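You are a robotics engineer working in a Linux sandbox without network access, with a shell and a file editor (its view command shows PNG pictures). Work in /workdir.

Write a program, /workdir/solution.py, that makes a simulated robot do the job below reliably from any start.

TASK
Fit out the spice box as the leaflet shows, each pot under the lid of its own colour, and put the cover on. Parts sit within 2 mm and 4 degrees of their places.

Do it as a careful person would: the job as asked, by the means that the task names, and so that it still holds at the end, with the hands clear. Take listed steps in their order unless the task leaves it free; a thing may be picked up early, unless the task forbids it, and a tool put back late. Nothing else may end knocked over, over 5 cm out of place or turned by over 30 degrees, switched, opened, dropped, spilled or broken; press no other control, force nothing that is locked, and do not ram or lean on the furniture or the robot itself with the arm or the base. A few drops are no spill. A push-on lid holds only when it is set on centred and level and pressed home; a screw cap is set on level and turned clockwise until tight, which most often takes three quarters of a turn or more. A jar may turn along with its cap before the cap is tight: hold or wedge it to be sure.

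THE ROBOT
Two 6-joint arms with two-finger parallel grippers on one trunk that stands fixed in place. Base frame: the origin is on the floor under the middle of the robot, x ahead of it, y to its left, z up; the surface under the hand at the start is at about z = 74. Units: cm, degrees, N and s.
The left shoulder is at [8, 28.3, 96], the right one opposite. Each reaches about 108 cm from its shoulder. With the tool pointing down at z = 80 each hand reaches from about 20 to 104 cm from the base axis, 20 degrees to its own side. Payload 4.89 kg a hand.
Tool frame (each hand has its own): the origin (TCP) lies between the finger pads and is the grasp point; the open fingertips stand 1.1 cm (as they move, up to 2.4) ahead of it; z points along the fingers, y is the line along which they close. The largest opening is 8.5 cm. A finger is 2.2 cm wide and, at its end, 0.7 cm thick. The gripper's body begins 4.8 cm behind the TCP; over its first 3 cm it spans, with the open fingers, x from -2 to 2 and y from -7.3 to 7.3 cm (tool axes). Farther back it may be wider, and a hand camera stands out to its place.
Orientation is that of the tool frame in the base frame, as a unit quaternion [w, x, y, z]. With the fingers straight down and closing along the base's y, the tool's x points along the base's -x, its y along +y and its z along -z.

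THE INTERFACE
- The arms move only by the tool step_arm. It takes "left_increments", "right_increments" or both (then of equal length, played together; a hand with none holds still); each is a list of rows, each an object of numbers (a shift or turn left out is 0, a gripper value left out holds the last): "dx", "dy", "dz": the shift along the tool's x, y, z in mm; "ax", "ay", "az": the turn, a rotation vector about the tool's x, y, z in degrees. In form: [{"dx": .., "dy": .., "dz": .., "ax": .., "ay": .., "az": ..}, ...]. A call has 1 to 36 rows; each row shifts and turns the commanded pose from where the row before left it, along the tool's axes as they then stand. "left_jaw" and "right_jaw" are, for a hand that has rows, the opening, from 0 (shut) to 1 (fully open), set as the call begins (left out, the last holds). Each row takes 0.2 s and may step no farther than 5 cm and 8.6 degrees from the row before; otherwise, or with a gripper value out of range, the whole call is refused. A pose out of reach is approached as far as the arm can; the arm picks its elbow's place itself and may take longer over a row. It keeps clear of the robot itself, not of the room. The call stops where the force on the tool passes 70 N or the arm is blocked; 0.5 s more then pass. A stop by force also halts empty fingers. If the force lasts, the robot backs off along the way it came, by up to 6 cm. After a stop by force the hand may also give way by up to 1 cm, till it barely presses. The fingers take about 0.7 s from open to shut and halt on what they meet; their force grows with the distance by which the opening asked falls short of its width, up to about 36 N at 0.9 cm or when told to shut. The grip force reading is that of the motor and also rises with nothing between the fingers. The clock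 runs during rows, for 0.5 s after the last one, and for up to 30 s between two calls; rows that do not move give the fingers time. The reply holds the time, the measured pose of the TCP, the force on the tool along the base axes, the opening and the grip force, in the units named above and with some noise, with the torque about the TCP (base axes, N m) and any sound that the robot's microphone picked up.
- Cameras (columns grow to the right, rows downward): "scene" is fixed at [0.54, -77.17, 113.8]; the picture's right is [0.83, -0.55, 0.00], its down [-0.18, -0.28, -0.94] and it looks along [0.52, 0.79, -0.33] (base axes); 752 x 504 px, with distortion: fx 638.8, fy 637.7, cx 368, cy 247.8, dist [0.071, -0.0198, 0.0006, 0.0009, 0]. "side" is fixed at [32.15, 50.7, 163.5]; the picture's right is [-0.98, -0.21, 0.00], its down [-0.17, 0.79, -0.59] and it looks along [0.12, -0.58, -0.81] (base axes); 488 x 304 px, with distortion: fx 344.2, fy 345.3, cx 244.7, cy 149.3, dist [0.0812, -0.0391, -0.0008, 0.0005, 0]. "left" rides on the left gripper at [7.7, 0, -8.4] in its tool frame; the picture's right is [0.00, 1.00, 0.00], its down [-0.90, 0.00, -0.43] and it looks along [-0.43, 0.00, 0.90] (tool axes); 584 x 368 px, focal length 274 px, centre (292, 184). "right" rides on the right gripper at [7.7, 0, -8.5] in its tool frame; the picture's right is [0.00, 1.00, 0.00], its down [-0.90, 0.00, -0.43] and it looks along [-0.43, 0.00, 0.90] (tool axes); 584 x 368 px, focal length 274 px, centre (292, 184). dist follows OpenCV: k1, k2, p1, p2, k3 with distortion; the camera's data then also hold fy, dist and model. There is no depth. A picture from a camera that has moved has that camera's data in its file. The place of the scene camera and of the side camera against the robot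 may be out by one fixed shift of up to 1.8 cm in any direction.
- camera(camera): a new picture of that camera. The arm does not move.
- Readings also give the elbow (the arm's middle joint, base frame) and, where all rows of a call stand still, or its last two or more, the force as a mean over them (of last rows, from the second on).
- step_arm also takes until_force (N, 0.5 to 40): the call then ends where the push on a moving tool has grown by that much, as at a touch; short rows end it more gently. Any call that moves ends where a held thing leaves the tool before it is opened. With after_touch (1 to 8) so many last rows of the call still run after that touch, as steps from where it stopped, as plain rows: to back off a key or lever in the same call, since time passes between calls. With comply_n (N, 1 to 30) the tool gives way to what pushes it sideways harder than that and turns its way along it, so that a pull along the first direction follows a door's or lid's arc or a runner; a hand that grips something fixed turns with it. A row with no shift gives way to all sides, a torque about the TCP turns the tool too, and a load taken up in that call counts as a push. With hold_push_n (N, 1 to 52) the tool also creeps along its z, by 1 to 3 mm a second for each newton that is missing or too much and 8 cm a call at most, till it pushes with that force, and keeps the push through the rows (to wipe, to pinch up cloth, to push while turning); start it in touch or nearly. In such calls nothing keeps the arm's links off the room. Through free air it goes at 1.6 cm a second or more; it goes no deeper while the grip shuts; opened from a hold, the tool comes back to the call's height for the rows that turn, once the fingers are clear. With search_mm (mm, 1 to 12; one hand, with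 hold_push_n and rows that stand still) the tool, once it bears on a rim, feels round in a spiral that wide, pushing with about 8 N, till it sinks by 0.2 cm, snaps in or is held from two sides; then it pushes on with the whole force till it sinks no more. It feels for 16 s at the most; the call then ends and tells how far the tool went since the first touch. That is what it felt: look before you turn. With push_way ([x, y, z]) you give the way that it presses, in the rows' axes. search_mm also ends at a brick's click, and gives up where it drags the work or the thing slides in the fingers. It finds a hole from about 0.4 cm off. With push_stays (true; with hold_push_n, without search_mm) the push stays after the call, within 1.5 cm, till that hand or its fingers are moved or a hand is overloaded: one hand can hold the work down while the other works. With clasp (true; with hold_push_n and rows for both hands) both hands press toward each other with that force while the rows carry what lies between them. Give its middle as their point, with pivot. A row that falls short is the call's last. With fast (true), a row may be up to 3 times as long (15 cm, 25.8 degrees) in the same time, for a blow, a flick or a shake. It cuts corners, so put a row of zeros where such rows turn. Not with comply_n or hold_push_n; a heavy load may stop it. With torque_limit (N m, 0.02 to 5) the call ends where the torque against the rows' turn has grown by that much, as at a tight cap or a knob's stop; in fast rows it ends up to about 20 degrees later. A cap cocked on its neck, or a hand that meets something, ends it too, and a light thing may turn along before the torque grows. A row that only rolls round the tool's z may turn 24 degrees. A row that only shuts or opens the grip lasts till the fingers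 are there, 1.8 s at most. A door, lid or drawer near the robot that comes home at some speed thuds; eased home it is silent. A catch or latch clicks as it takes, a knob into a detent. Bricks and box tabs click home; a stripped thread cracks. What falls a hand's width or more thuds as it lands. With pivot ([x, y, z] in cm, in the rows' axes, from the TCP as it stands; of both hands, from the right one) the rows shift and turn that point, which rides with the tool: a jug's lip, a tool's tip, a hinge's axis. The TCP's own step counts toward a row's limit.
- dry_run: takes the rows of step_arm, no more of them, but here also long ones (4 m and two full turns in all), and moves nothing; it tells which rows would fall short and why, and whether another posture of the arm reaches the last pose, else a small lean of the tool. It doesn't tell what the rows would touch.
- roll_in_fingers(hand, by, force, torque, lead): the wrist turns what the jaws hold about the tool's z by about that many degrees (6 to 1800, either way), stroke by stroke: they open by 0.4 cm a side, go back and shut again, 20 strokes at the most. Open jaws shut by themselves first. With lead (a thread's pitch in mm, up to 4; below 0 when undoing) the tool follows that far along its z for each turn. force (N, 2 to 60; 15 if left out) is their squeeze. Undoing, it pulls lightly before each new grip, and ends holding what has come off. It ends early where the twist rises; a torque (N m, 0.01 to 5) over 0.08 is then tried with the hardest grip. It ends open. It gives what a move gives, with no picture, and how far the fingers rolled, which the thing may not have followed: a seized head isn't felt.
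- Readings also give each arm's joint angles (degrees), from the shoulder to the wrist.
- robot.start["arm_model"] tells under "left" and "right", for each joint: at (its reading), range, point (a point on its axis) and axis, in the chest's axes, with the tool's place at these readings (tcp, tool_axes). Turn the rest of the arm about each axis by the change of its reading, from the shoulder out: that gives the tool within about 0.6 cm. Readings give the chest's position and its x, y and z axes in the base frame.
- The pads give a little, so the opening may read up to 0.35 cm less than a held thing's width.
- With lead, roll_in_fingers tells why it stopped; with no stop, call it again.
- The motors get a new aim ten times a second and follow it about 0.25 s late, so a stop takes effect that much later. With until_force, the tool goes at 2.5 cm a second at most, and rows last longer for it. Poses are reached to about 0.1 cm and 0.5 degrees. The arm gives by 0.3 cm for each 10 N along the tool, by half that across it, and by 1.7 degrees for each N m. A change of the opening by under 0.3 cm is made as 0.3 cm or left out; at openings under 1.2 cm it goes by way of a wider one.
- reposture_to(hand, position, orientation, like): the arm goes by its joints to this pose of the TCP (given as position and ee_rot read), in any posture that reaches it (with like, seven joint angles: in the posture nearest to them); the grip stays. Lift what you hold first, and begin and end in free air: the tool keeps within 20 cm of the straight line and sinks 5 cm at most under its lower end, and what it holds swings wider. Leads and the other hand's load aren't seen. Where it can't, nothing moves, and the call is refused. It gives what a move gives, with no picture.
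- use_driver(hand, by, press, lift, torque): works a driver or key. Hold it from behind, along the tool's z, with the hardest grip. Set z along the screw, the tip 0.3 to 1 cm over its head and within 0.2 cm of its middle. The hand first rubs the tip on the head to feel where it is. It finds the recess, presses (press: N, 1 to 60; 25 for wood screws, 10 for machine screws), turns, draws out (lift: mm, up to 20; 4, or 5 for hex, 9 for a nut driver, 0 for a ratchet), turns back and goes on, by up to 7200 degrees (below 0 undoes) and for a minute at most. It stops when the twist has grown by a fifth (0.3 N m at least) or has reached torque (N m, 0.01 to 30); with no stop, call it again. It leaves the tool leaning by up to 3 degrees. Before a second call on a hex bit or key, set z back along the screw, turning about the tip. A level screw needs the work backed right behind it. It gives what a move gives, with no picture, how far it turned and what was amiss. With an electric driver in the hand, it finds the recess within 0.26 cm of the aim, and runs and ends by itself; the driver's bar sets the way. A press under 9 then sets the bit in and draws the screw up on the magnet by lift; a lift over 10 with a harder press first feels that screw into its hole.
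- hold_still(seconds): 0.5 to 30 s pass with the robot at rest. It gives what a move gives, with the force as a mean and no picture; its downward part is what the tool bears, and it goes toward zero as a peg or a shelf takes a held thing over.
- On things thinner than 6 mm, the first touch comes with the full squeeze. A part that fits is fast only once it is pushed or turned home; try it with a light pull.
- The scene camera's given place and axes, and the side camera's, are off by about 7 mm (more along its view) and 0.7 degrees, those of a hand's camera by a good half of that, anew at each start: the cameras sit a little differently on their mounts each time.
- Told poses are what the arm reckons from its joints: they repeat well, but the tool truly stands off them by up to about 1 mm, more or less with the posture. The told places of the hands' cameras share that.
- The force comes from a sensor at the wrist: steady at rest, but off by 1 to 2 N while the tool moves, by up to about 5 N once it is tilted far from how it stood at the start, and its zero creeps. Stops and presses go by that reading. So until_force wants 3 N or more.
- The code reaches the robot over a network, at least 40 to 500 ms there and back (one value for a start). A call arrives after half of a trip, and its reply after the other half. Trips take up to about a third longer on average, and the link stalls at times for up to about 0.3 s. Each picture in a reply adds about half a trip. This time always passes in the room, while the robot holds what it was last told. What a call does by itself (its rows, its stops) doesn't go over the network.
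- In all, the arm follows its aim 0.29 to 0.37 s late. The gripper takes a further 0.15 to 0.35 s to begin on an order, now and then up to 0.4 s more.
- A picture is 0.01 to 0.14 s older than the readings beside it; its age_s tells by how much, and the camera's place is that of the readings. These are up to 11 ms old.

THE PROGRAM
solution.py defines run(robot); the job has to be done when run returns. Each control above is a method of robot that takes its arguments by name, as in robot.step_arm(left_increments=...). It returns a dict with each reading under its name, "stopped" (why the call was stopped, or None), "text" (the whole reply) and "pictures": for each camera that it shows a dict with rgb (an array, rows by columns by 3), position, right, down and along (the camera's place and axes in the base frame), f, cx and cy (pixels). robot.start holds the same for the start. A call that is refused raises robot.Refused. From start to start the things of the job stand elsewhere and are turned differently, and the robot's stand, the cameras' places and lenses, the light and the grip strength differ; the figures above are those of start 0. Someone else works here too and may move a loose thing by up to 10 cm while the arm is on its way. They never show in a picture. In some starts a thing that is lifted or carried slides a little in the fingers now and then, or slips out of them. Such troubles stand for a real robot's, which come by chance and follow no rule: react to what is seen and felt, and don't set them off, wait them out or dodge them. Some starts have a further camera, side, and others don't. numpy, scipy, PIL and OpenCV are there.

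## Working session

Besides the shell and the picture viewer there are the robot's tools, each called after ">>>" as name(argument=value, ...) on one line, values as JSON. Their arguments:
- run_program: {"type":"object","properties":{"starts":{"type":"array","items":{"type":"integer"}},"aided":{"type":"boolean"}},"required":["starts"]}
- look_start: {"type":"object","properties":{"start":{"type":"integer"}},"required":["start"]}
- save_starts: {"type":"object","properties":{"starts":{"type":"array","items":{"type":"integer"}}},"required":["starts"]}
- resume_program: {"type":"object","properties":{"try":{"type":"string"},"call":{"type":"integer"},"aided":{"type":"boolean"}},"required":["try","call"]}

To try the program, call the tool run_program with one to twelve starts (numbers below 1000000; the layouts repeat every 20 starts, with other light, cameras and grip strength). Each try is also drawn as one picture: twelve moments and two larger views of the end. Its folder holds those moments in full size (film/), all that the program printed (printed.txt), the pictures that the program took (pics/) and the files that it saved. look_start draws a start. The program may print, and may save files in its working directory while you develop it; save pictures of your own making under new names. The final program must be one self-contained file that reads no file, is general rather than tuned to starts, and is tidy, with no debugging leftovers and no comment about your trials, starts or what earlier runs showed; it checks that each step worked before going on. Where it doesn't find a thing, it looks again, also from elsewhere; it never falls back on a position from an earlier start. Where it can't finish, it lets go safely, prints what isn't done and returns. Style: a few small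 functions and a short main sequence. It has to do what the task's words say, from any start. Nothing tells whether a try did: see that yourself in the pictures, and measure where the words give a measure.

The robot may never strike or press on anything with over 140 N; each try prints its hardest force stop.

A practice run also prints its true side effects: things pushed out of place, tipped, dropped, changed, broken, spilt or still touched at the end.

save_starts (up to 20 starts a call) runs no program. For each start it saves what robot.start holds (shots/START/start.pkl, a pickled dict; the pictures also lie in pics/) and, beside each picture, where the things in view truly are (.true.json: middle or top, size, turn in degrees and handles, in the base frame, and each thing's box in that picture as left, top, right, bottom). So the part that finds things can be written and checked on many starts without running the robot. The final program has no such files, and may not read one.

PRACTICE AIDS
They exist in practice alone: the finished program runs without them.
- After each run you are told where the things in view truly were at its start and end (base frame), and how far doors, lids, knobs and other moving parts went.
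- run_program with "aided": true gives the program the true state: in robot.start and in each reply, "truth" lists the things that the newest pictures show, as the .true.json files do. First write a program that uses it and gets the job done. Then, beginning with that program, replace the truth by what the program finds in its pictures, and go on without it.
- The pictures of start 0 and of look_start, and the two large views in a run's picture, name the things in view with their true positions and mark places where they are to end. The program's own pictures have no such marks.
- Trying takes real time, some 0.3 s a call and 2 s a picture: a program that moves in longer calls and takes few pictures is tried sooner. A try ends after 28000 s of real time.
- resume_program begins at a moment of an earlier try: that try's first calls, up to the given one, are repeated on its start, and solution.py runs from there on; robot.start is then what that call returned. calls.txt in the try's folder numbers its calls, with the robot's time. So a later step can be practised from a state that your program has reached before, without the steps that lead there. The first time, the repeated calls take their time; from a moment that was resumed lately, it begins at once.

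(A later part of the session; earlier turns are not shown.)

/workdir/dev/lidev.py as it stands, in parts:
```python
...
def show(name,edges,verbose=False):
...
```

```bash
cd /workdir/dev; cat > show.sh <<'E'
#!/bin/bash
# show.sh run from to
grep -v "unreachable\|centred\| base \|STEP\|SHORT\|LAG" /workdir/runs/$1/notes.txt | awk -v a=${2:-0} -v b=${3:-99999} '$1>=a && $1<=b' | sed -e "s/, 'known'.*//" -e "s/'size': \[[^]]*\], //g" -e "s/, 'foot_top_z': \[[^]]*\]//g" -e 's/moved \[[^]]*\]//' -e 's/stopped in row/row/' -e 's/hand): the force.*//' -e "s/'//g" | cut -c1-${4:-150}
E
chmod +x show.sh; ./show.sh 015_start31 130 1500 | grep -v "found lid\|found cover\| pre \| grip \| way "
```

```text
 151.4 p027  inspect [59.90 37.49 74.98 0.04 -0.01 26.31] 1.00  plate [0. 0.]
 171.8 p028 DROP (plate, None) [49.81 17.08]
 171.8 p028 MISHAP practice drop
 228.7 p040 HUNT plate {trail: [47.4, 11.4, 86.7], truth: [{name: well plate, centre: [50.6, 21.2, 78.2], yaw: 92.0, tilt: 16}]
 269.4 p043 TRUE plate [50.74 20.82 76.55 -16.02 -0.19 1.67] 0.92 0.79 well plate
 269.4 p043  found pot [61.83 13.77 75.11 -0.08 -0.42 0.23] 0.90 [ 0.48 -0.25] 
 269.4 p043  found pot [43.90 27.19 74.87 0.15 -0.09 0.40] 0.88 [-0.1   0.21] 
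 269.4 p043  found pot [58.89 21.57 74.87 0.24 -0.21 0.24] 0.83 [-0.15 -0.42] 
 269.4 p043  found pot [36.26 0.24 75.03 -0.05 -0.39 -0.01] 0.81 [-0.02 -0.07] 
 269.4 p043  found plate [50.74 20.82 76.55 -16.02 -0.19 1.67] 0.70 [0 0] 
 280.7 p045  inspect [50.72 20.83 76.60 -16.14 0.09 1.59] 0.95  plate [0. 0.]
 297.2 p047  hold [-0.01 -0.07 0.05 0.13 -0.17 -0.01] 0.86 1.39
 310.5 p047   down (0, 0) [-0.02 -0.05 0.09 -0.08 0.12 -0.32] row 21 (left 
 323.5 p049  inspect [48.61 10.01 76.60 0.12 -0.44 -0.13] 0.69  plate [0. 0.]
 323.5 p049  sits [ 0.01 -0.03] 0.00 0.06
 334.4 p051  inspect [61.76 13.75 74.94 -0.03 0.33 0.28] 0.88  pot [ 0.53 -0.13]
 353.8 p052 DROP (pot, red) [52.51 11.44]
 353.8 p052 MISHAP practice drop
 411.0 p064  found pot [43.94 27.19 74.85 0.18 -0.42 0.01] 0.90 [-0.13  0.24] 
 411.0 p064  found pot [58.84 21.59 74.96 0.27 0.01 -0.18] 0.88 [-0.28 -0.29] 
 411.0 p064  found pot [36.25 0.23 75.04 -0.33 -0.25 0.13] 0.84 [-0.02 -0.07] 
 411.0 p064  found pot [43.94 27.19 74.85 0.18 -0.42 0.01] 0.90 [-0.13  0.24] 
 455.4 p066  inspect [36.14 0.28 75.09 0.45 0.43 0.18] 0.81  pot [ 0.01 -0.11]
 473.4 p068  hold [-0.01 0.09 -0.05 0.10 -0.23 -0.03] 0.72 4.41
 485.4 p068   down (0, 0) [-0.05 0.06 0.07 0.23 0.45 -0.14] row 21 (right 
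 500.1 p070  inspect [51.69 13.26 75.47 -0.27 0.12 45.10] 0.75  pot [ 0.07 -0.3 ]
 500.1 p070  sits [0.05 0.04] -0.02 0.01
 515.4 p072  inspect [58.79 21.57 74.94 0.47 0.62 -0.24] 0.86  pot [-0.25 -0.23]
 535.2 p073 DROP (pot, green) [50.49 13.85]
 535.2 p073 MISHAP practice drop
 592.5 p085  found pot [43.93 27.21 74.85 0.33 -0.33 -0.14] 0.91 [-0.15  0.25] 
 592.5 p085  found pot [43.93 27.21 74.85 0.33 -0.33 -0.14] 0.91 [-0.15  0.25] 
 592.5 p085  found pot [59.46 12.50 77.17 -2.19 89.51 4.47] 0.84 [ 0.51 -0.36] TIPPED
 631.0 p087  inspect [43.88 27.15 74.89 -0.17 0.37 -0.31] 0.89  pot [-0.08  0.29]
 642.1 p089  inspect [59.30 12.44 77.21 -0.59 93.91 2.50] 0.76  pot [ 0.83 -0.23]
 655.4 p091  inspect [43.86 27.15 74.90 -0.02 0.45 -0.41] 0.89  pot [-0.11  0.32]
 674.0 p093  hold [0.01 0.05 0.00 -0.03 1.32 -0.13] 0.41 4.29
 690.3 p093   down (0, 0) [0.05 0.06 0.00 -0.13 0.25 -0.00] row 22 (left 
 702.0 p095  inspect [51.68 6.93 75.33 -0.96 0.29 -44.33] 0.73  pot [ 0.05 -0.15]
 702.0 p095  sits [0.08 0.04] -0.05 0.04
 713.2 p097  inspect [51.69 6.91 75.34 -0.99 0.42 -43.99] 0.76  pot [ 0.05 -0.11]
 735.5 p098 DROP (pot, blue) [55.25 10.89]
 735.5 p098 MISHAP practice drop
 796.0 p110  found pot [59.19 10.79 77.00 87.92 9.82 4.09] 0.82 [-0.05  0.14] TIPPED
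 796.0 p110  found pot [52.86 20.30 77.00 -88.04 4.69 0.92] 0.78 [-0.34 -0.31] TIPPED
 835.4 p112  inspect [59.15 10.76 76.99 87.40 9.89 4.29] 0.80  pot [-0.22  0.44]
 850.0 p113 MISHAP the pot has to be set down first
 917.9 p125  found pot [43.86 24.28 74.81 0.18 -0.20 -0.28] 0.93 [-0.13  0.31] 
 917.9 p125  found pot [43.86 24.28 74.81 0.18 -0.20 -0.28] 0.93 [-0.13  0.31] 
 956.4 p127  inspect [43.78 24.28 74.92 0.07 0.24 -0.27] 0.86  pot [-0.06  0.21]
 973.8 p129  hold [-0.01 0.02 -0.08 0.08 -0.56 0.11] 0.76 4.35
 984.8 p129   down (0, 0) [-0.06 0.01 0.10 0.20 0.09 -0.17] row 22 (left 
 999.3 p131  inspect [45.51 6.92 75.32 -0.11 -0.22 45.03] 0.75  pot [0.08 0.05]
 999.3 p131  sits [-0.01 -0.01] 0.01 0.01
1010.4 p133  inspect [45.52 6.93 75.32 -0.18 -0.20 45.16] 0.75  pot [0.04 0.01]
1027.8 p135  hold [0.10 0.08 0.10 0.01 -5.33 8.45] 0.58 4.32
1041.8 p135   down (0, 0) [0.02 -0.04 1.29 -0.11 -0.11 0.14] row 9 (left 
1044.1 p136  hold [-0.01 0.05 -0.15 -0.33 6.56 1.69] 0.76 4.32
1056.1 p136   down (0, 0) [-0.04 -0.01 0.05 -0.04 0.12 0.26] row 20 (left 
1068.2 p138  inspect [45.45 13.13 75.34 -0.15 0.34 -10.58] 0.70  pot [ 0.04 -0.03]
1068.2 p138  sits [ 0.01 -0.01] 0.01 0.06
1079.3 p140  inspect [31.68 20.67 74.84 -0.12 0.53 -0.01] 0.91  lid [ 0.4  -0.21]
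1097.6 p142  hold [0.01 0.22 0.04 -0.06 -0.45 0.69] 0.73 1.36
1110.7 p142   down (0, 0) [-0.04 -0.02 -0.09 -0.04 0.27 -0.41] row 14 (left 
1123.1 p144  inspect [51.65 13.13 78.84 -1.00 -1.01 -0.29] 0.73  lid [ 0.5  -0.26]
1123.1 p144  sits [-0.02 -0.01] -0.12 -0.02
1137.8 p146  inspect [43.18 -0.55 74.97 0.58 0.95 0.01] 0.93  lid [-0.18 -0.34]
1155.0 p148  hold [0.00 0.15 0.01 -0.03 -0.46 0.54] 0.74 1.39
1170.6 p148   down (0, 0) [0.01 -0.02 -0.58 -0.24 -0.06 -0.56] 
1183.1 p150  inspect [51.20 6.37 78.30 15.72 -4.90 -0.01] 0.32  lid [-0.13 -0.39]
1183.1 p150 MISHAP the lid is not where it was
1273.2 p164  inspect [36.69 46.65 74.78 -0.38 0.79 -0.01] 0.79  lid [ 0.04 -0.13]
1293.1 p166  hold [0.00 0.14 -0.01 -0.02 -0.57 -0.03] 0.79 1.39
1305.5 p166   down (0, 0) [0.01 0.03 -0.64 0.10 -0.29 0.26] 
1318.0 p168  inspect [51.66 7.10 77.50 1.62 0.40 -3.39] 0.74  lid [ 0.04 -0.13]
1318.0 p168  sits [0.02 0.1 ] -1.48 -1.35
1338.0 p170  hold [-0.02 0.13 -0.23 -0.14 1.10 5.70] 0.50 1.39
1352.9 p170   down (0, 0) [0.04 -0.08 -0.78 -0.18 -0.49 0.41] 
1364.6 p172  inspect [52.30 6.98 77.66 -4.15 14.05 67.11] 0.54  lid [ 0.04 -0.14]
1364.6 p172  sits [0.84 0.2 ] -1.81 -0.74
1381.2 p174  hold [-0.00 0.12 -0.04 -0.00 0.77 0.13] 0.50 1.39
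1392.0 p174   down (0, 0) [0.05 -0.01 -0.85 -0.21 -0.61 0.11] 
1404.1 p176  inspect [51.44 7.14 77.50 0.89 -0.67 48.33] 0.76  lid [ 0.04 -0.14]
1404.1 p176  sits [0.03 0.18] -1.45 -1.37
1422.1 p178  hold [0.00 0.20 0.02 -0.01 0.03 0.38] 0.61 1.39
1435.7 p178   down (0, 0) [-0.03 0.00 -0.80 -0.46 -0.23 0.15] 
1447.5 p180  inspect [51.69 7.08 77.48 1.46 -2.02 74.70] 0.72  lid [ 0.04 -0.13]
1447.5 p180  sits [0.05 0.11] -1.52 -1.34
1466.9 p182  hold [0.02 0.15 -0.09 -1.94 0.81 -1.93] 0.47 1.36
1479.0 p182   down (0, 0) [-0.03 -0.02 -0.80 -0.32 0.01 0.37] 
1491.1 p184  inspect [51.94 7.29 78.50 20.22 2.48 136.31] 0.39  lid [ 0.09 -0.25]
1491.1 p184 MISHAP the lid is not where it was
```

```bash
cd /workdir/dev; ./show.sh 015_start35 130 1750 | grep -v "found lid\|found cover\| pre \| grip \| way \|found pot" | head -100
```

```text
 137.8 p028 DROP (plate, None) [69.55 10.77]
 137.8 p028 MISHAP practice drop
 181.6 p040  found plate [70.00 12.74 74.86 0.15 0.12 0.94] 0.97 [0. 0.] 
 218.2 p042  inspect [70.07 12.76 74.94 0.18 0.09 0.84] 1.00  plate [0. 0.]
 230.4 p044  hold [-0.02 0.08 -0.01 -0.06 -0.14 -0.07] 0.86 1.40
 239.5 p044   down (0, 0) [-0.02 -0.03 0.79 -0.05 -0.01 0.04] row 10 (left 
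 241.2 p045  hold [0.00 0.01 0.04 -0.13 -7.47 -0.63] 0.82 1.40
 246.8 p045   down (0, 0) [-0.01 0.07 1.34 0.17 0.31 -0.46] row 6 (left 
 248.5 p046  hold [0.02 -0.00 -0.01 -0.04 0.01 -0.10] 0.82 1.40
 255.5 p046   down (0.15, 0) [-0.01 -0.03 0.77 0.01 -0.48 -0.06] row 11 (left 
 257.1 p047  hold [0.00 -0.02 0.04 -0.09 -6.23 -1.02] 0.85 1.40
 263.6 p047   down (-0.15, 0) [-0.11 -0.04 0.91 -0.10 0.21 0.48] row 10 (left 
 265.2 p048  hold [0.00 0.01 -0.03 0.01 -4.12 -0.13] 0.79 1.40
 273.7 p048   down (0, 0.15) [-0.03 0.02 1.28 0.41 0.02 -0.06] row 7 (left 
 275.5 p049  hold [0.02 -0.01 0.00 -0.03 1.81 -0.47] 0.75 1.40
 281.6 p049   down (0, -0.15) [0.04 0.01 1.12 -0.51 -0.02 -0.15] row 9 (left 
 283.3 p050  hold [0.01 -0.02 -0.03 0.46 0.92 0.10] 0.77 1.40
 289.8 p050   down (0.3, 0) [-0.04 -0.07 0.84 0.11 -0.03 -0.21] row 11 (left 
 291.5 p051  hold [0.00 0.02 0.01 0.04 -5.82 -0.95] 0.80 1.40
 300.3 p051   down (-0.3, 0) [0.02 -0.03 0.71 -0.06 -0.02 0.10] row 13 (left 
 300.3 p051 MISHAP the plate does not go in
 352.5 p063  found plate [64.21 18.96 74.86 0.10 -0.19 5.35] 0.94 [0. 0.] 
 388.9 p065  inspect [64.24 18.92 74.95 0.25 0.11 5.22] 1.00  plate [0. 0.]
 402.0 p067  hold [-0.03 0.08 -0.06 0.08 -0.89 0.09] 0.91 1.40
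 409.3 p067   down (0, 0) [-0.06 -0.03 0.88 -0.04 -0.13 -0.36] row 10 (left 
 411.0 p068  hold [0.00 -0.01 0.09 -0.25 -7.75 -1.15] 0.85 1.40
 417.7 p068   down (0, 0) [0.02 -0.00 0.75 0.15 -0.09 -0.02] row 12 (left 
 419.4 p069  hold [0.00 -0.01 0.00 -0.10 -7.08 -1.32] 0.88 1.36
 426.0 p069   down (0.15, 0) [-0.03 0.01 0.84 0.09 0.21 0.07] row 11 (left 
 427.8 p070  hold [-0.00 0.01 -0.04 0.09 -6.48 -1.00] 0.75 1.36
 437.1 p070   down (-0.15, 0) [0.05 -0.00 0.83 -0.11 -0.07 0.03] row 12 (left 
 438.8 p071  hold [0.01 -0.02 -0.00 0.36 7.77 0.23] 0.78 1.36
 448.2 p071   down (0, 0.15) [-0.07 0.01 1.34 0.22 0.24 -0.10] row 7 (left 
 449.8 p072  hold [0.01 0.03 -0.01 -0.12 0.60 -0.18] 0.82 1.36
 456.1 p072   down (0, -0.15) [0.03 0.03 0.94 -0.21 -0.41 -0.14] row 9 (left 
 457.8 p073  hold [0.00 -0.04 0.02 0.45 -2.13 0.37] 0.83 1.36
 467.7 p073   down (0.3, 0) [0.01 -0.03 0.92 0.02 0.15 0.42] row 10 (left 
 469.4 p074  hold [-0.00 0.03 -0.03 -0.19 -6.98 -0.71] 0.77 1.36
 476.3 p074   down (-0.3, 0) [0.06 -0.03 0.77 -0.25 0.17 -0.25] row 12 (left 
 476.3 p074 MISHAP the plate does not go in
 529.2 p086  found plate [64.11 19.01 74.87 0.12 -0.41 9.08] 0.95 [0. 0.] 
 565.6 p088  inspect [64.14 18.99 74.91 0.25 -0.07 8.96] 1.00  plate [0. 0.]
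 579.5 p090  hold [-0.00 0.17 -0.01 0.02 0.05 -0.02] 0.89 1.36
 587.4 p090   down (0, 0) [-0.01 -0.03 1.00 -0.00 -0.08 0.11] row 9 (left 
 589.0 p091  hold [0.01 0.02 0.03 -0.47 -2.69 -0.23] 0.88 1.36
 598.2 p091   down (0, 0) [-0.05 0.01 0.07 0.13 -0.06 -0.28] row 19 (left 
 607.6 p093  inspect [68.59 0.06 76.60 0.22 -0.12 -0.61] 0.73  plate [0. 0.]
 607.6 p093  sits [-0.07  0.03] 0.04 0.08
 620.0 p095  inspect [50.72 -10.65 75.05 0.28 0.54 -0.75] 0.90  pot [ 0.58 -0.18]
 634.4 p097  hold [-0.02 0.08 -0.09 -0.01 -0.42 -0.42] 0.87 4.38
 642.8 p097   down (0, 0) [-0.06 -0.01 1.21 0.03 -0.01 0.03] row 11 (right 
 644.8 p098  hold [-0.00 -0.04 0.02 0.06 -1.63 0.04] 0.87 4.38
 656.5 p098   down (0, 0) [-0.03 -0.01 0.08 -0.26 -0.07 0.09] row 23 (right 
 667.9 p100  inspect [71.76 3.17 75.42 -0.17 -0.10 44.69] 0.71  pot [ 0.41 -0.39]
 667.9 p100  sits [-0.03  0.04] 0.00 0.03
 681.0 p102  inspect [55.98 6.41 74.91 0.04 0.73 -0.56] 0.88  pot [-0.36 -0.17]
 695.0 p104  hold [0.13 0.05 0.06 -0.57 -0.58 -9.25] 0.69 4.30
 707.1 p104   down (0, 0) [0.06 0.02 -0.01 -0.04 0.17 0.32] row 24 (left 
 716.5 p106  inspect [71.72 -3.02 75.32 -0.56 0.89 -37.08] 0.78  pot [-0.06 -0.47]
 716.5 p106  sits [0.04 0.05] -0.00 0.08
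 731.3 p108  inspect [51.79 -0.58 75.04 -0.03 0.95 -0.17] 0.89  pot [-0.07  0.34]
 744.6 p110  hold [-0.01 0.18 -0.07 0.03 -0.12 -1.58] 0.84 4.27
 755.4 p110   down (0, 0) [-0.01 -0.04 1.54 0.07 0.30 -0.07] row 5 (right 
 757.1 p111  hold [-0.01 -0.02 -0.05 0.03 0.01 0.19] 0.74 4.27
 764.0 p111   down (0, 0) [-0.05 0.01 1.57 0.27 -0.29 0.00] row 7 (right 
 765.7 p112  hold [-0.00 0.01 0.08 0.04 -0.33 -0.07] 0.87 4.27
 775.0 p112   down (0.15, 0) [0.09 0.04 1.68 -0.07 0.13 -0.14] row 6 (right 
 776.6 p113  hold [-0.00 0.00 0.03 0.02 -0.08 -0.07] 0.88 4.27
 786.4 p113   down (-0.15, 0) [-0.01 0.00 0.06 -0.05 0.15 0.42] row 21 (right 
 797.7 p115  inspect [65.43 -3.01 75.40 -0.47 0.60 46.03] 0.69  pot [0.02 0.02]
 797.7 p115  sits [-0.11  0.08] -0.02 0.05
 806.6 p117  inspect [67.94 -19.27 75.03 0.01 0.51 0.03] 0.85  pot [ 0.02 -0.07]
 822.0 p118 DROP (pot, white) [69.17 -3.12]
 822.0 p118 MISHAP practice drop
 910.2 p132  inspect [80.59 -20.89 77.18 63.48 -60.95 -3.18] 0.67  pot [ 0.04 -0.06]
 920.4 p133 MISHAP the pot has to be set down first
1014.3 p147  inspect [76.15 -23.87 75.00 0.30 0.35 -0.09] 0.85  pot [ 0.02 -0.05]
1027.9 p149  hold [0.11 0.04 -0.01 -0.45 -0.04 -9.07] 0.62 4.41
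1037.5 p149   down (0, 0) [-0.05 0.03 1.10 0.19 0.34 0.27] row 12 (right 
1039.4 p150  hold [0.01 0.03 0.00 0.13 -2.77 -0.06] 0.59 4.41
1048.6 p150   down (0, 0) [-0.02 0.04 0.01 0.17 -0.24 -0.32] row 23 (right 
1058.2 p152  inspect [65.55 3.24 75.38 0.14 0.78 -36.50] 0.80  pot [ 0.06 -0.21]
1058.2 p152  sits [0.02 0.03] -0.05 -0.00
1070.1 p154  inspect [57.82 38.38 74.36 -18.79 0.27 0.32] 0.79  lid [ 0.47 -0.22]
1084.0 p156  hold [0.02 0.22 0.04 -1.28 -3.33 4.53] 0.66 1.40
1093.4 p156   down (0, 0) [0.08 0.06 -0.20 -0.36 0.00 -0.04] row 13 (left 
1103.6 p158  inspect [71.68 3.20 78.79 -0.15 -0.29 -79.51] 0.77  lid [ 0.48 -0.22]
1103.6 p158  sits [-0.04  0.08] -0.10 -0.07
1119.8 p160  inspect [79.35 -9.26 74.94 -0.11 0.94 -0.00] 0.97  lid [-0.17 -0.31]
1133.7 p161 DROP (lid, green) [72.47 -3.18]
1133.7 p161 MISHAP practice drop
1209.2 p175  inspect [78.62 15.42 74.75 0.86 1.88 0.97] 0.89  lid [ 0.02 -0.09]
1223.0 p177  hold [-0.00 0.12 -0.02 -0.02 -0.47 -0.24] 0.48 1.36
1232.7 p177   down (0, 0) [0.07 -0.04 -0.09 0.16 0.08 0.30] row 14 (left 
1242.1 p179  inspect [71.67 -2.93 78.86 -0.09 0.49 0.45] 0.70  lid [ 0.02 -0.09]
1242.1 p179  sits [-0.03  0.12] -0.02 0.03
1253.7 p181  inspect [50.97 -33.98 74.93 -0.91 1.38 0.00] 0.92  lid [-0.07  0.24]
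1268.4 p183  hold [-0.00 0.10 -0.04 -0.01 -0.36 0.17] 0.64 1.40
1277.1 p183   down (0, 0) [0.04 0.05 -0.02 0.04 -0.10 0.03] row 14 (right 
1286.5 p185  inspect [65.58 -2.93 78.97 -0.61 -0.12 -0.21] 0.79  lid [-0.07  0.23]
```

```bash
cd /workdir/dev; ./show.sh 015_start39 130 1000 | grep -v "found lid\|found cover\| pre \| grip \|found plate\|sits" | head -60; echo; ./show.sh 015_start41 130 900 | grep -v "found lid\|found cover\| pre \|found plate\|sits" | head -60
```

```text
 143.9 p027  inspect [62.17 20.78 74.84 0.04 -0.09 -29.62] 0.99  plate [0. 0.]
 143.9 p027  way 0.00 0.00 [62.17 20.78 78.54 0.02 -0.10 -0.00]
 162.0 p028 DROP (plate, None) [64.9   6.21]
 162.0 p028 MISHAP practice drop
 214.7 p040 HUNT plate {trail: [63.0, 0.6, 86.5], truth: [{name: well plate, centre: [68.0, 11.2, 78.5], yaw: 176.0, tilt: 25}]
 254.6 p043 TRUE plate [67.42 10.78 76.93 -17.23 17.44 -0.57] 0.65 0.60 well plate
 254.6 p043  found pot [42.85 -23.82 74.98 -0.05 -0.26 0.32] 0.90 [ 0.56 -0.05] 
 254.6 p043  found pot [56.47 33.05 74.53 -16.63 -0.03 -0.00] 0.85 [-0.11  0.32] 
 254.6 p043  found pot [37.90 10.31 74.86 0.31 0.15 0.01] 0.85 [ 0.04 -0.11] 
 254.6 p043  found pot [63.94 7.36 74.84 0.31 0.24 -0.07] 0.74 [-0.28 -0.29] 
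 265.3 p045  inspect [67.45 10.75 76.94 -17.26 17.44 -0.68] 0.84  plate [0. 0.]
 265.3 p045  way 0.32 0.32 [68.21 11.80 80.59 -14.04 9.41 13.33]
 280.1 p047  hold [0.01 -0.10 -0.05 -0.57 0.74 0.25] 0.82 1.40
 289.3 p047   down (0, 0) [-0.00 -0.05 0.14 0.30 0.15 -0.11] row 17 (left 
 302.0 p049  inspect [53.55 -5.05 76.55 -0.27 -0.21 0.51] 0.72  plate [0. 0.]
 316.0 p051  inspect [42.83 -23.82 74.98 -0.02 0.11 0.65] 0.91  pot [ 0.53 -0.05]
 316.0 p051  way 0.00 0.00 [42.84 -23.82 79.97 -0.02 0.11 -0.00]
 332.0 p053  hold [0.12 -0.08 -0.03 0.27 -0.16 -0.49] 0.76 4.32
 342.5 p053   down (0, 0) [-0.02 0.01 0.00 -0.02 0.05 -0.16] row 22 (right 
 356.6 p055  inspect [56.64 -2.01 75.38 0.20 -0.62 45.69] 0.83  pot [ 0.37 -0.49]
 370.8 p057  inspect [63.90 7.27 74.81 0.08 0.49 -0.16] 0.88  pot [-0.37 -0.28]
 370.8 p057  way 0.00 0.00 [63.94 7.26 79.80 0.08 0.49 0.00]
 388.3 p058 DROP (pot, green) [55.65  2.1 ]
 388.3 p058 MISHAP practice drop
 442.4 p070  found pot [56.43 33.04 74.58 -16.53 0.76 -0.10] 0.85 [-0.09  0.31] 
 442.4 p070  found pot [37.91 10.33 74.90 0.45 0.03 0.28] 0.82 [ 0.03 -0.09] 
 442.4 p070  found pot [56.43 33.04 74.58 -16.53 0.76 -0.10] 0.85 [-0.09  0.31] 
 480.2 p072  inspect [37.90 10.35 74.81 0.13 0.17 0.29] 0.82  pot [ 0.05 -0.17]
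 480.2 p072  way 0.00 0.00 [37.91 10.34 79.80 0.13 0.17 0.00]
 496.6 p074  hold [0.01 0.04 -0.05 -0.03 -0.25 0.42] 0.58 4.32
 509.8 p074   down (0, 0) [0.00 0.02 0.01 -0.03 -0.19 -0.07] row 24 (left 
 521.0 p076  inspect [56.65 -8.14 75.22 -0.24 0.08 -44.09] 0.77  pot [ 0.07 -0.23]
 531.6 p078  inspect [56.56 33.03 74.54 -16.64 -0.12 -0.12] 0.82  pot [-0.29  0.45]
 531.6 p078  way 0.00 0.00 [56.56 34.46 79.33 -16.64 -0.10 0.02]
 550.4 p079 DROP (pot, blue) [53.02 -2.78]
 550.4 p079 MISHAP practice drop
 603.7 p091  found pot [50.87 16.59 76.94 38.05 -80.77 4.90] 0.73 [-0.11  0.3 ] TIPPED
 603.7 p091  found pot [60.74 3.68 77.04 2.41 94.01 -35.83] 0.63 [-0.3 -0.4] TIPPED
 641.5 p093  inspect [50.89 16.63 76.87 38.70 -80.32 5.41] 0.90  pot [-0.1   0.36]
 641.5 p093  way 1.82 0.34 [48.55 15.32 78.15 6.36 -24.45 28.68]
 649.8 p094 MISHAP the left hand was held up: row 11 (left 
 702.1 p106  found pot [50.85 16.62 76.97 37.93 -80.52 5.90] 0.72 [-0.13  0.29] TIPPED
 702.1 p106  found pot [60.75 3.76 77.19 -5.10 97.88 -49.05] 0.65 [-0.34 -0.43] TIPPED
 740.2 p108  inspect [50.85 16.60 76.94 38.19 -79.72 5.55] 0.77  pot [-0.2   0.35]
 740.2 p108  way 1.93 0.34 [48.51 15.30 78.25 6.35 -24.46 28.63]
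 747.6 p109 MISHAP the left hand was held up: row 11 (left 
 801.0 p121  found pot [50.84 16.59 76.99 47.04 -75.35 -5.99] 0.75 [-0.11  0.32] TIPPED
 801.0 p121  found pot [60.64 3.74 77.16 2.37 96.39 -35.96] 0.63 [-0.27 -0.4 ] TIPPED
 838.9 p123  inspect [50.88 16.59 76.88 47.66 -74.54 -5.80] 0.79  pot [-0.17  0.42]
 838.9 p123  way 2.15 0.34 [48.54 15.30 78.18 6.31 -24.46 28.47]
 846.4 p124 MISHAP the left hand was held up: row 10 (left 
 901.1 p136  found pot [50.85 16.58 76.97 47.43 -74.95 -6.42] 0.73 [-0.1   0.32] TIPPED
 901.1 p136  found pot [60.67 3.75 77.19 2.67 96.37 -35.53] 0.67 [-0.26 -0.37] TIPPED
 939.0 p138  inspect [50.88 16.62 76.87 48.36 -74.84 -6.01] 0.92  pot [-0.21  0.42]
 939.0 p138  way 2.23 0.34 [48.54 15.31 78.15 6.34 -24.46 28.60]
 947.3 p139 MISHAP the left hand was held up: row 11 (left 
 999.5 p151  found pot [50.86 16.61 76.95 37.57 -80.47 6.08] 0.74 [-0.13  0.29] TIPPED
 999.5 p151  found pot [60.81 3.71 77.04 -8.52 92.73 -52.23] 0.68 [-0.3 -0.4] TIPPED

 137.6 p028  grip 1.39 18.50 [-0.6, -0.2, 0.3]
 144.6 p028 DROP (plate, None) [70.64  1.69]
 144.6 p028 MISHAP practice drop
 191.1 p040 HUNT plate {trail: [70.6, -4.3, 86.6], truth: [{name: well plate, centre: [70.8, 5.2, 79.5], yaw: 180.0, tilt: 0}]
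 229.6 p043 TRUE plate [70.66 5.19 77.83 0.16 -0.33 -0.31] 0.74 0.73 well plate
 229.6 p043  found pot [79.61 -14.17 75.02 0.06 0.38 0.17] 0.91 [0.54 0.05] 
 229.6 p043  found pot [56.09 -13.94 75.01 -0.01 -0.07 -0.37] 0.82 [0.03 0.05] 
 229.6 p043  found pot [50.70 16.17 74.77 1.04 0.26 -0.20] 0.81 [-0.04  0.27] 
 229.6 p043  found pot [60.73 16.10 74.82 0.61 0.14 -0.28] 0.78 [-0.17 -0.15] 
 239.1 p045  inspect [70.65 5.20 77.85 -0.18 -0.20 -0.72] 0.84  plate [0. 0.]
 239.1 p045  way 0.00 0.00 [70.64 5.21 81.55 -0.18 -0.19 0.00]
 247.8 p046  grip 1.39 18.30 [-0.5, 0.5, 0.3]
 251.0 p047  hold [-0.03 0.02 -0.07 -0.16 0.02 -0.03] 0.80 1.39
 259.8 p047   down (0, 0) [-0.06 0.00 0.11 0.10 -0.04 -0.29] row 19 (left 
 271.0 p049  inspect [68.37 -0.00 76.53 -0.41 -0.14 -0.67] 0.67  plate [0. 0.]
 284.3 p051  inspect [79.62 -14.12 74.91 0.52 0.52 0.34] 0.75  pot [0.55 0.19]
 284.3 p051  way 0.00 0.00 [79.66 -14.17 79.90 0.51 0.52 0.00]
 293.3 p052  grip 4.41 21.80 [-0.2, 0.4, 0.2]
 299.6 p052 DROP (pot, red) [6.668e+01 3.000e-02]
 299.6 p052 MISHAP practice drop
 346.7 p064  found pot [50.73 16.19 74.83 0.84 0.23 -0.26] 0.84 [-0.06  0.26] 
 346.7 p064  found pot [56.04 -13.94 75.01 0.14 0.41 -0.22] 0.82 [0.04 0.02] 
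 346.7 p064  found pot [60.79 16.08 74.83 -0.04 -0.80 -0.12] 0.77 [-0.18 -0.16] 
 346.7 p064  found pot [50.73 16.19 74.83 0.84 0.23 -0.26] 0.84 [-0.06  0.26] 
 388.2 p066  inspect [56.02 -13.94 74.95 0.58 0.44 -0.12] 0.64  pot [ 0.09 -0.05]
 388.2 p066  way 0.00 0.00 [56.06 -13.99 79.95 0.58 0.44 0.00]
 398.8 p067  grip 4.29 17.90 [-0.3, 0.5, 0.1]
 403.8 p068  hold [0.01 0.23 0.03 0.05 -0.25 1.34] 0.66 4.29
 416.8 p068   down (0, 0) [0.07 -0.03 -0.03 0.23 -0.22 -0.34] row 25 (right 
 429.4 p070  inspect [71.40 3.24 75.29 0.61 0.06 44.16] 0.65  pot [ 0.16 -0.35]
 442.6 p072  inspect [60.80 16.08 74.84 0.64 0.11 1.36] 0.42  pot [-0.24 -0.26]
 442.6 p072 MISHAP the pot is not where it was
 486.1 p084  found pot [50.76 16.19 74.80 1.08 -0.46 -0.26] 0.84 [-0.01  0.25] 
 486.1 p084  found pot [57.91 21.49 74.84 0.83 -0.06 0.00] 0.83 [-0.11 -0.17] 
 486.1 p084  found pot [50.76 16.19 74.80 1.08 -0.46 -0.26] 0.84 [-0.01  0.25] 
 522.9 p086  inspect [57.92 21.42 74.82 0.25 0.41 -0.40] 0.88  pot [-0.17 -0.2 ]
 522.9 p086  way 0.00 0.00 [57.95 21.40 79.81 0.25 0.41 0.00]
 532.7 p087  grip 4.41 18.00 [-0.3, 0.3, 0.4]
 536.9 p087 SOUND [heard: thud]
 536.9 p087 STOPPED row 7 (left hand): the held thing left the tool; the commanded pose is now the measured one 3.83 [64.23 8.27 87.93 -69.05 -165.98 
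 536.9 p087 MISHAP the left hand was held up: row 7 (left hand): the held thing left the tool; the commanded pose is now the measured one
 582.9 p099  found pot [61.83 12.94 74.85 0.32 0.28 -0.23] 0.81 [-0.23 -0.13] 
 582.9 p099  found pot [50.65 16.17 74.81 0.76 1.65 -0.11] 0.76 [0.03 0.18] 
 582.9 p099  found pot [61.83 12.94 74.85 0.32 0.28 -0.23] 0.81 [-0.23 -0.13] 
 619.9 p101  inspect [61.86 12.89 74.85 0.23 0.55 -0.15] 0.89  pot [-0.17 -0.09]
 619.9 p101  way 0.00 0.00 [61.90 12.87 79.84 0.23 0.55 0.00]
 628.7 p102  grip 4.32 17.90 [-0.4, -0.3, -0.1]
 633.7 p103  hold [-0.00 -0.07 -0.07 -0.06 -5.00 -0.18] 0.59 4.32
 638.9 p103   down (0, 0) [0.07 0.00 3.44 -0.42 -0.46 0.01] row 3 (left 
 640.7 p104  hold [-0.00 0.01 -0.08 -0.02 2.49 -0.25] 0.19 4.29
 640.7 p104 MISHAP the pot has slipped
 640.7 p104  way 0.36 0.36 [75.72 12.25 79.76 0.00 4.81 0.00]
 699.3 p116  found pot [50.76 16.15 74.78 0.60 -0.26 -0.11] 0.83 [-0.04  0.29] 
 699.3 p116  found pot [75.47 12.19 74.74 0.51 -0.13 -0.25] 0.76 [-0.22 -0.18] 
 699.3 p116  found pot [50.76 16.15 74.78 0.60 -0.26 -0.11] 0.83 [-0.04  0.29] 
 736.3 p118  inspect [75.47 12.24 74.82 0.21 0.51 -0.23] 0.85  pot [-0.16 -0.14]
 736.3 p118  way 0.00 0.00 [75.51 12.22 79.82 0.21 0.51 0.00]
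 745.6 p119  grip 4.29 18.30 [-0.8, 0.4, 0.3]
 750.0 p120  hold [-0.00 -0.13 -0.08 -0.01 -0.40 -0.13] 0.67 4.29
 756.0 p120   down (0, 0) [0.15 0.14 3.48 -0.04 -0.32 0.19] row 4 (left 
```

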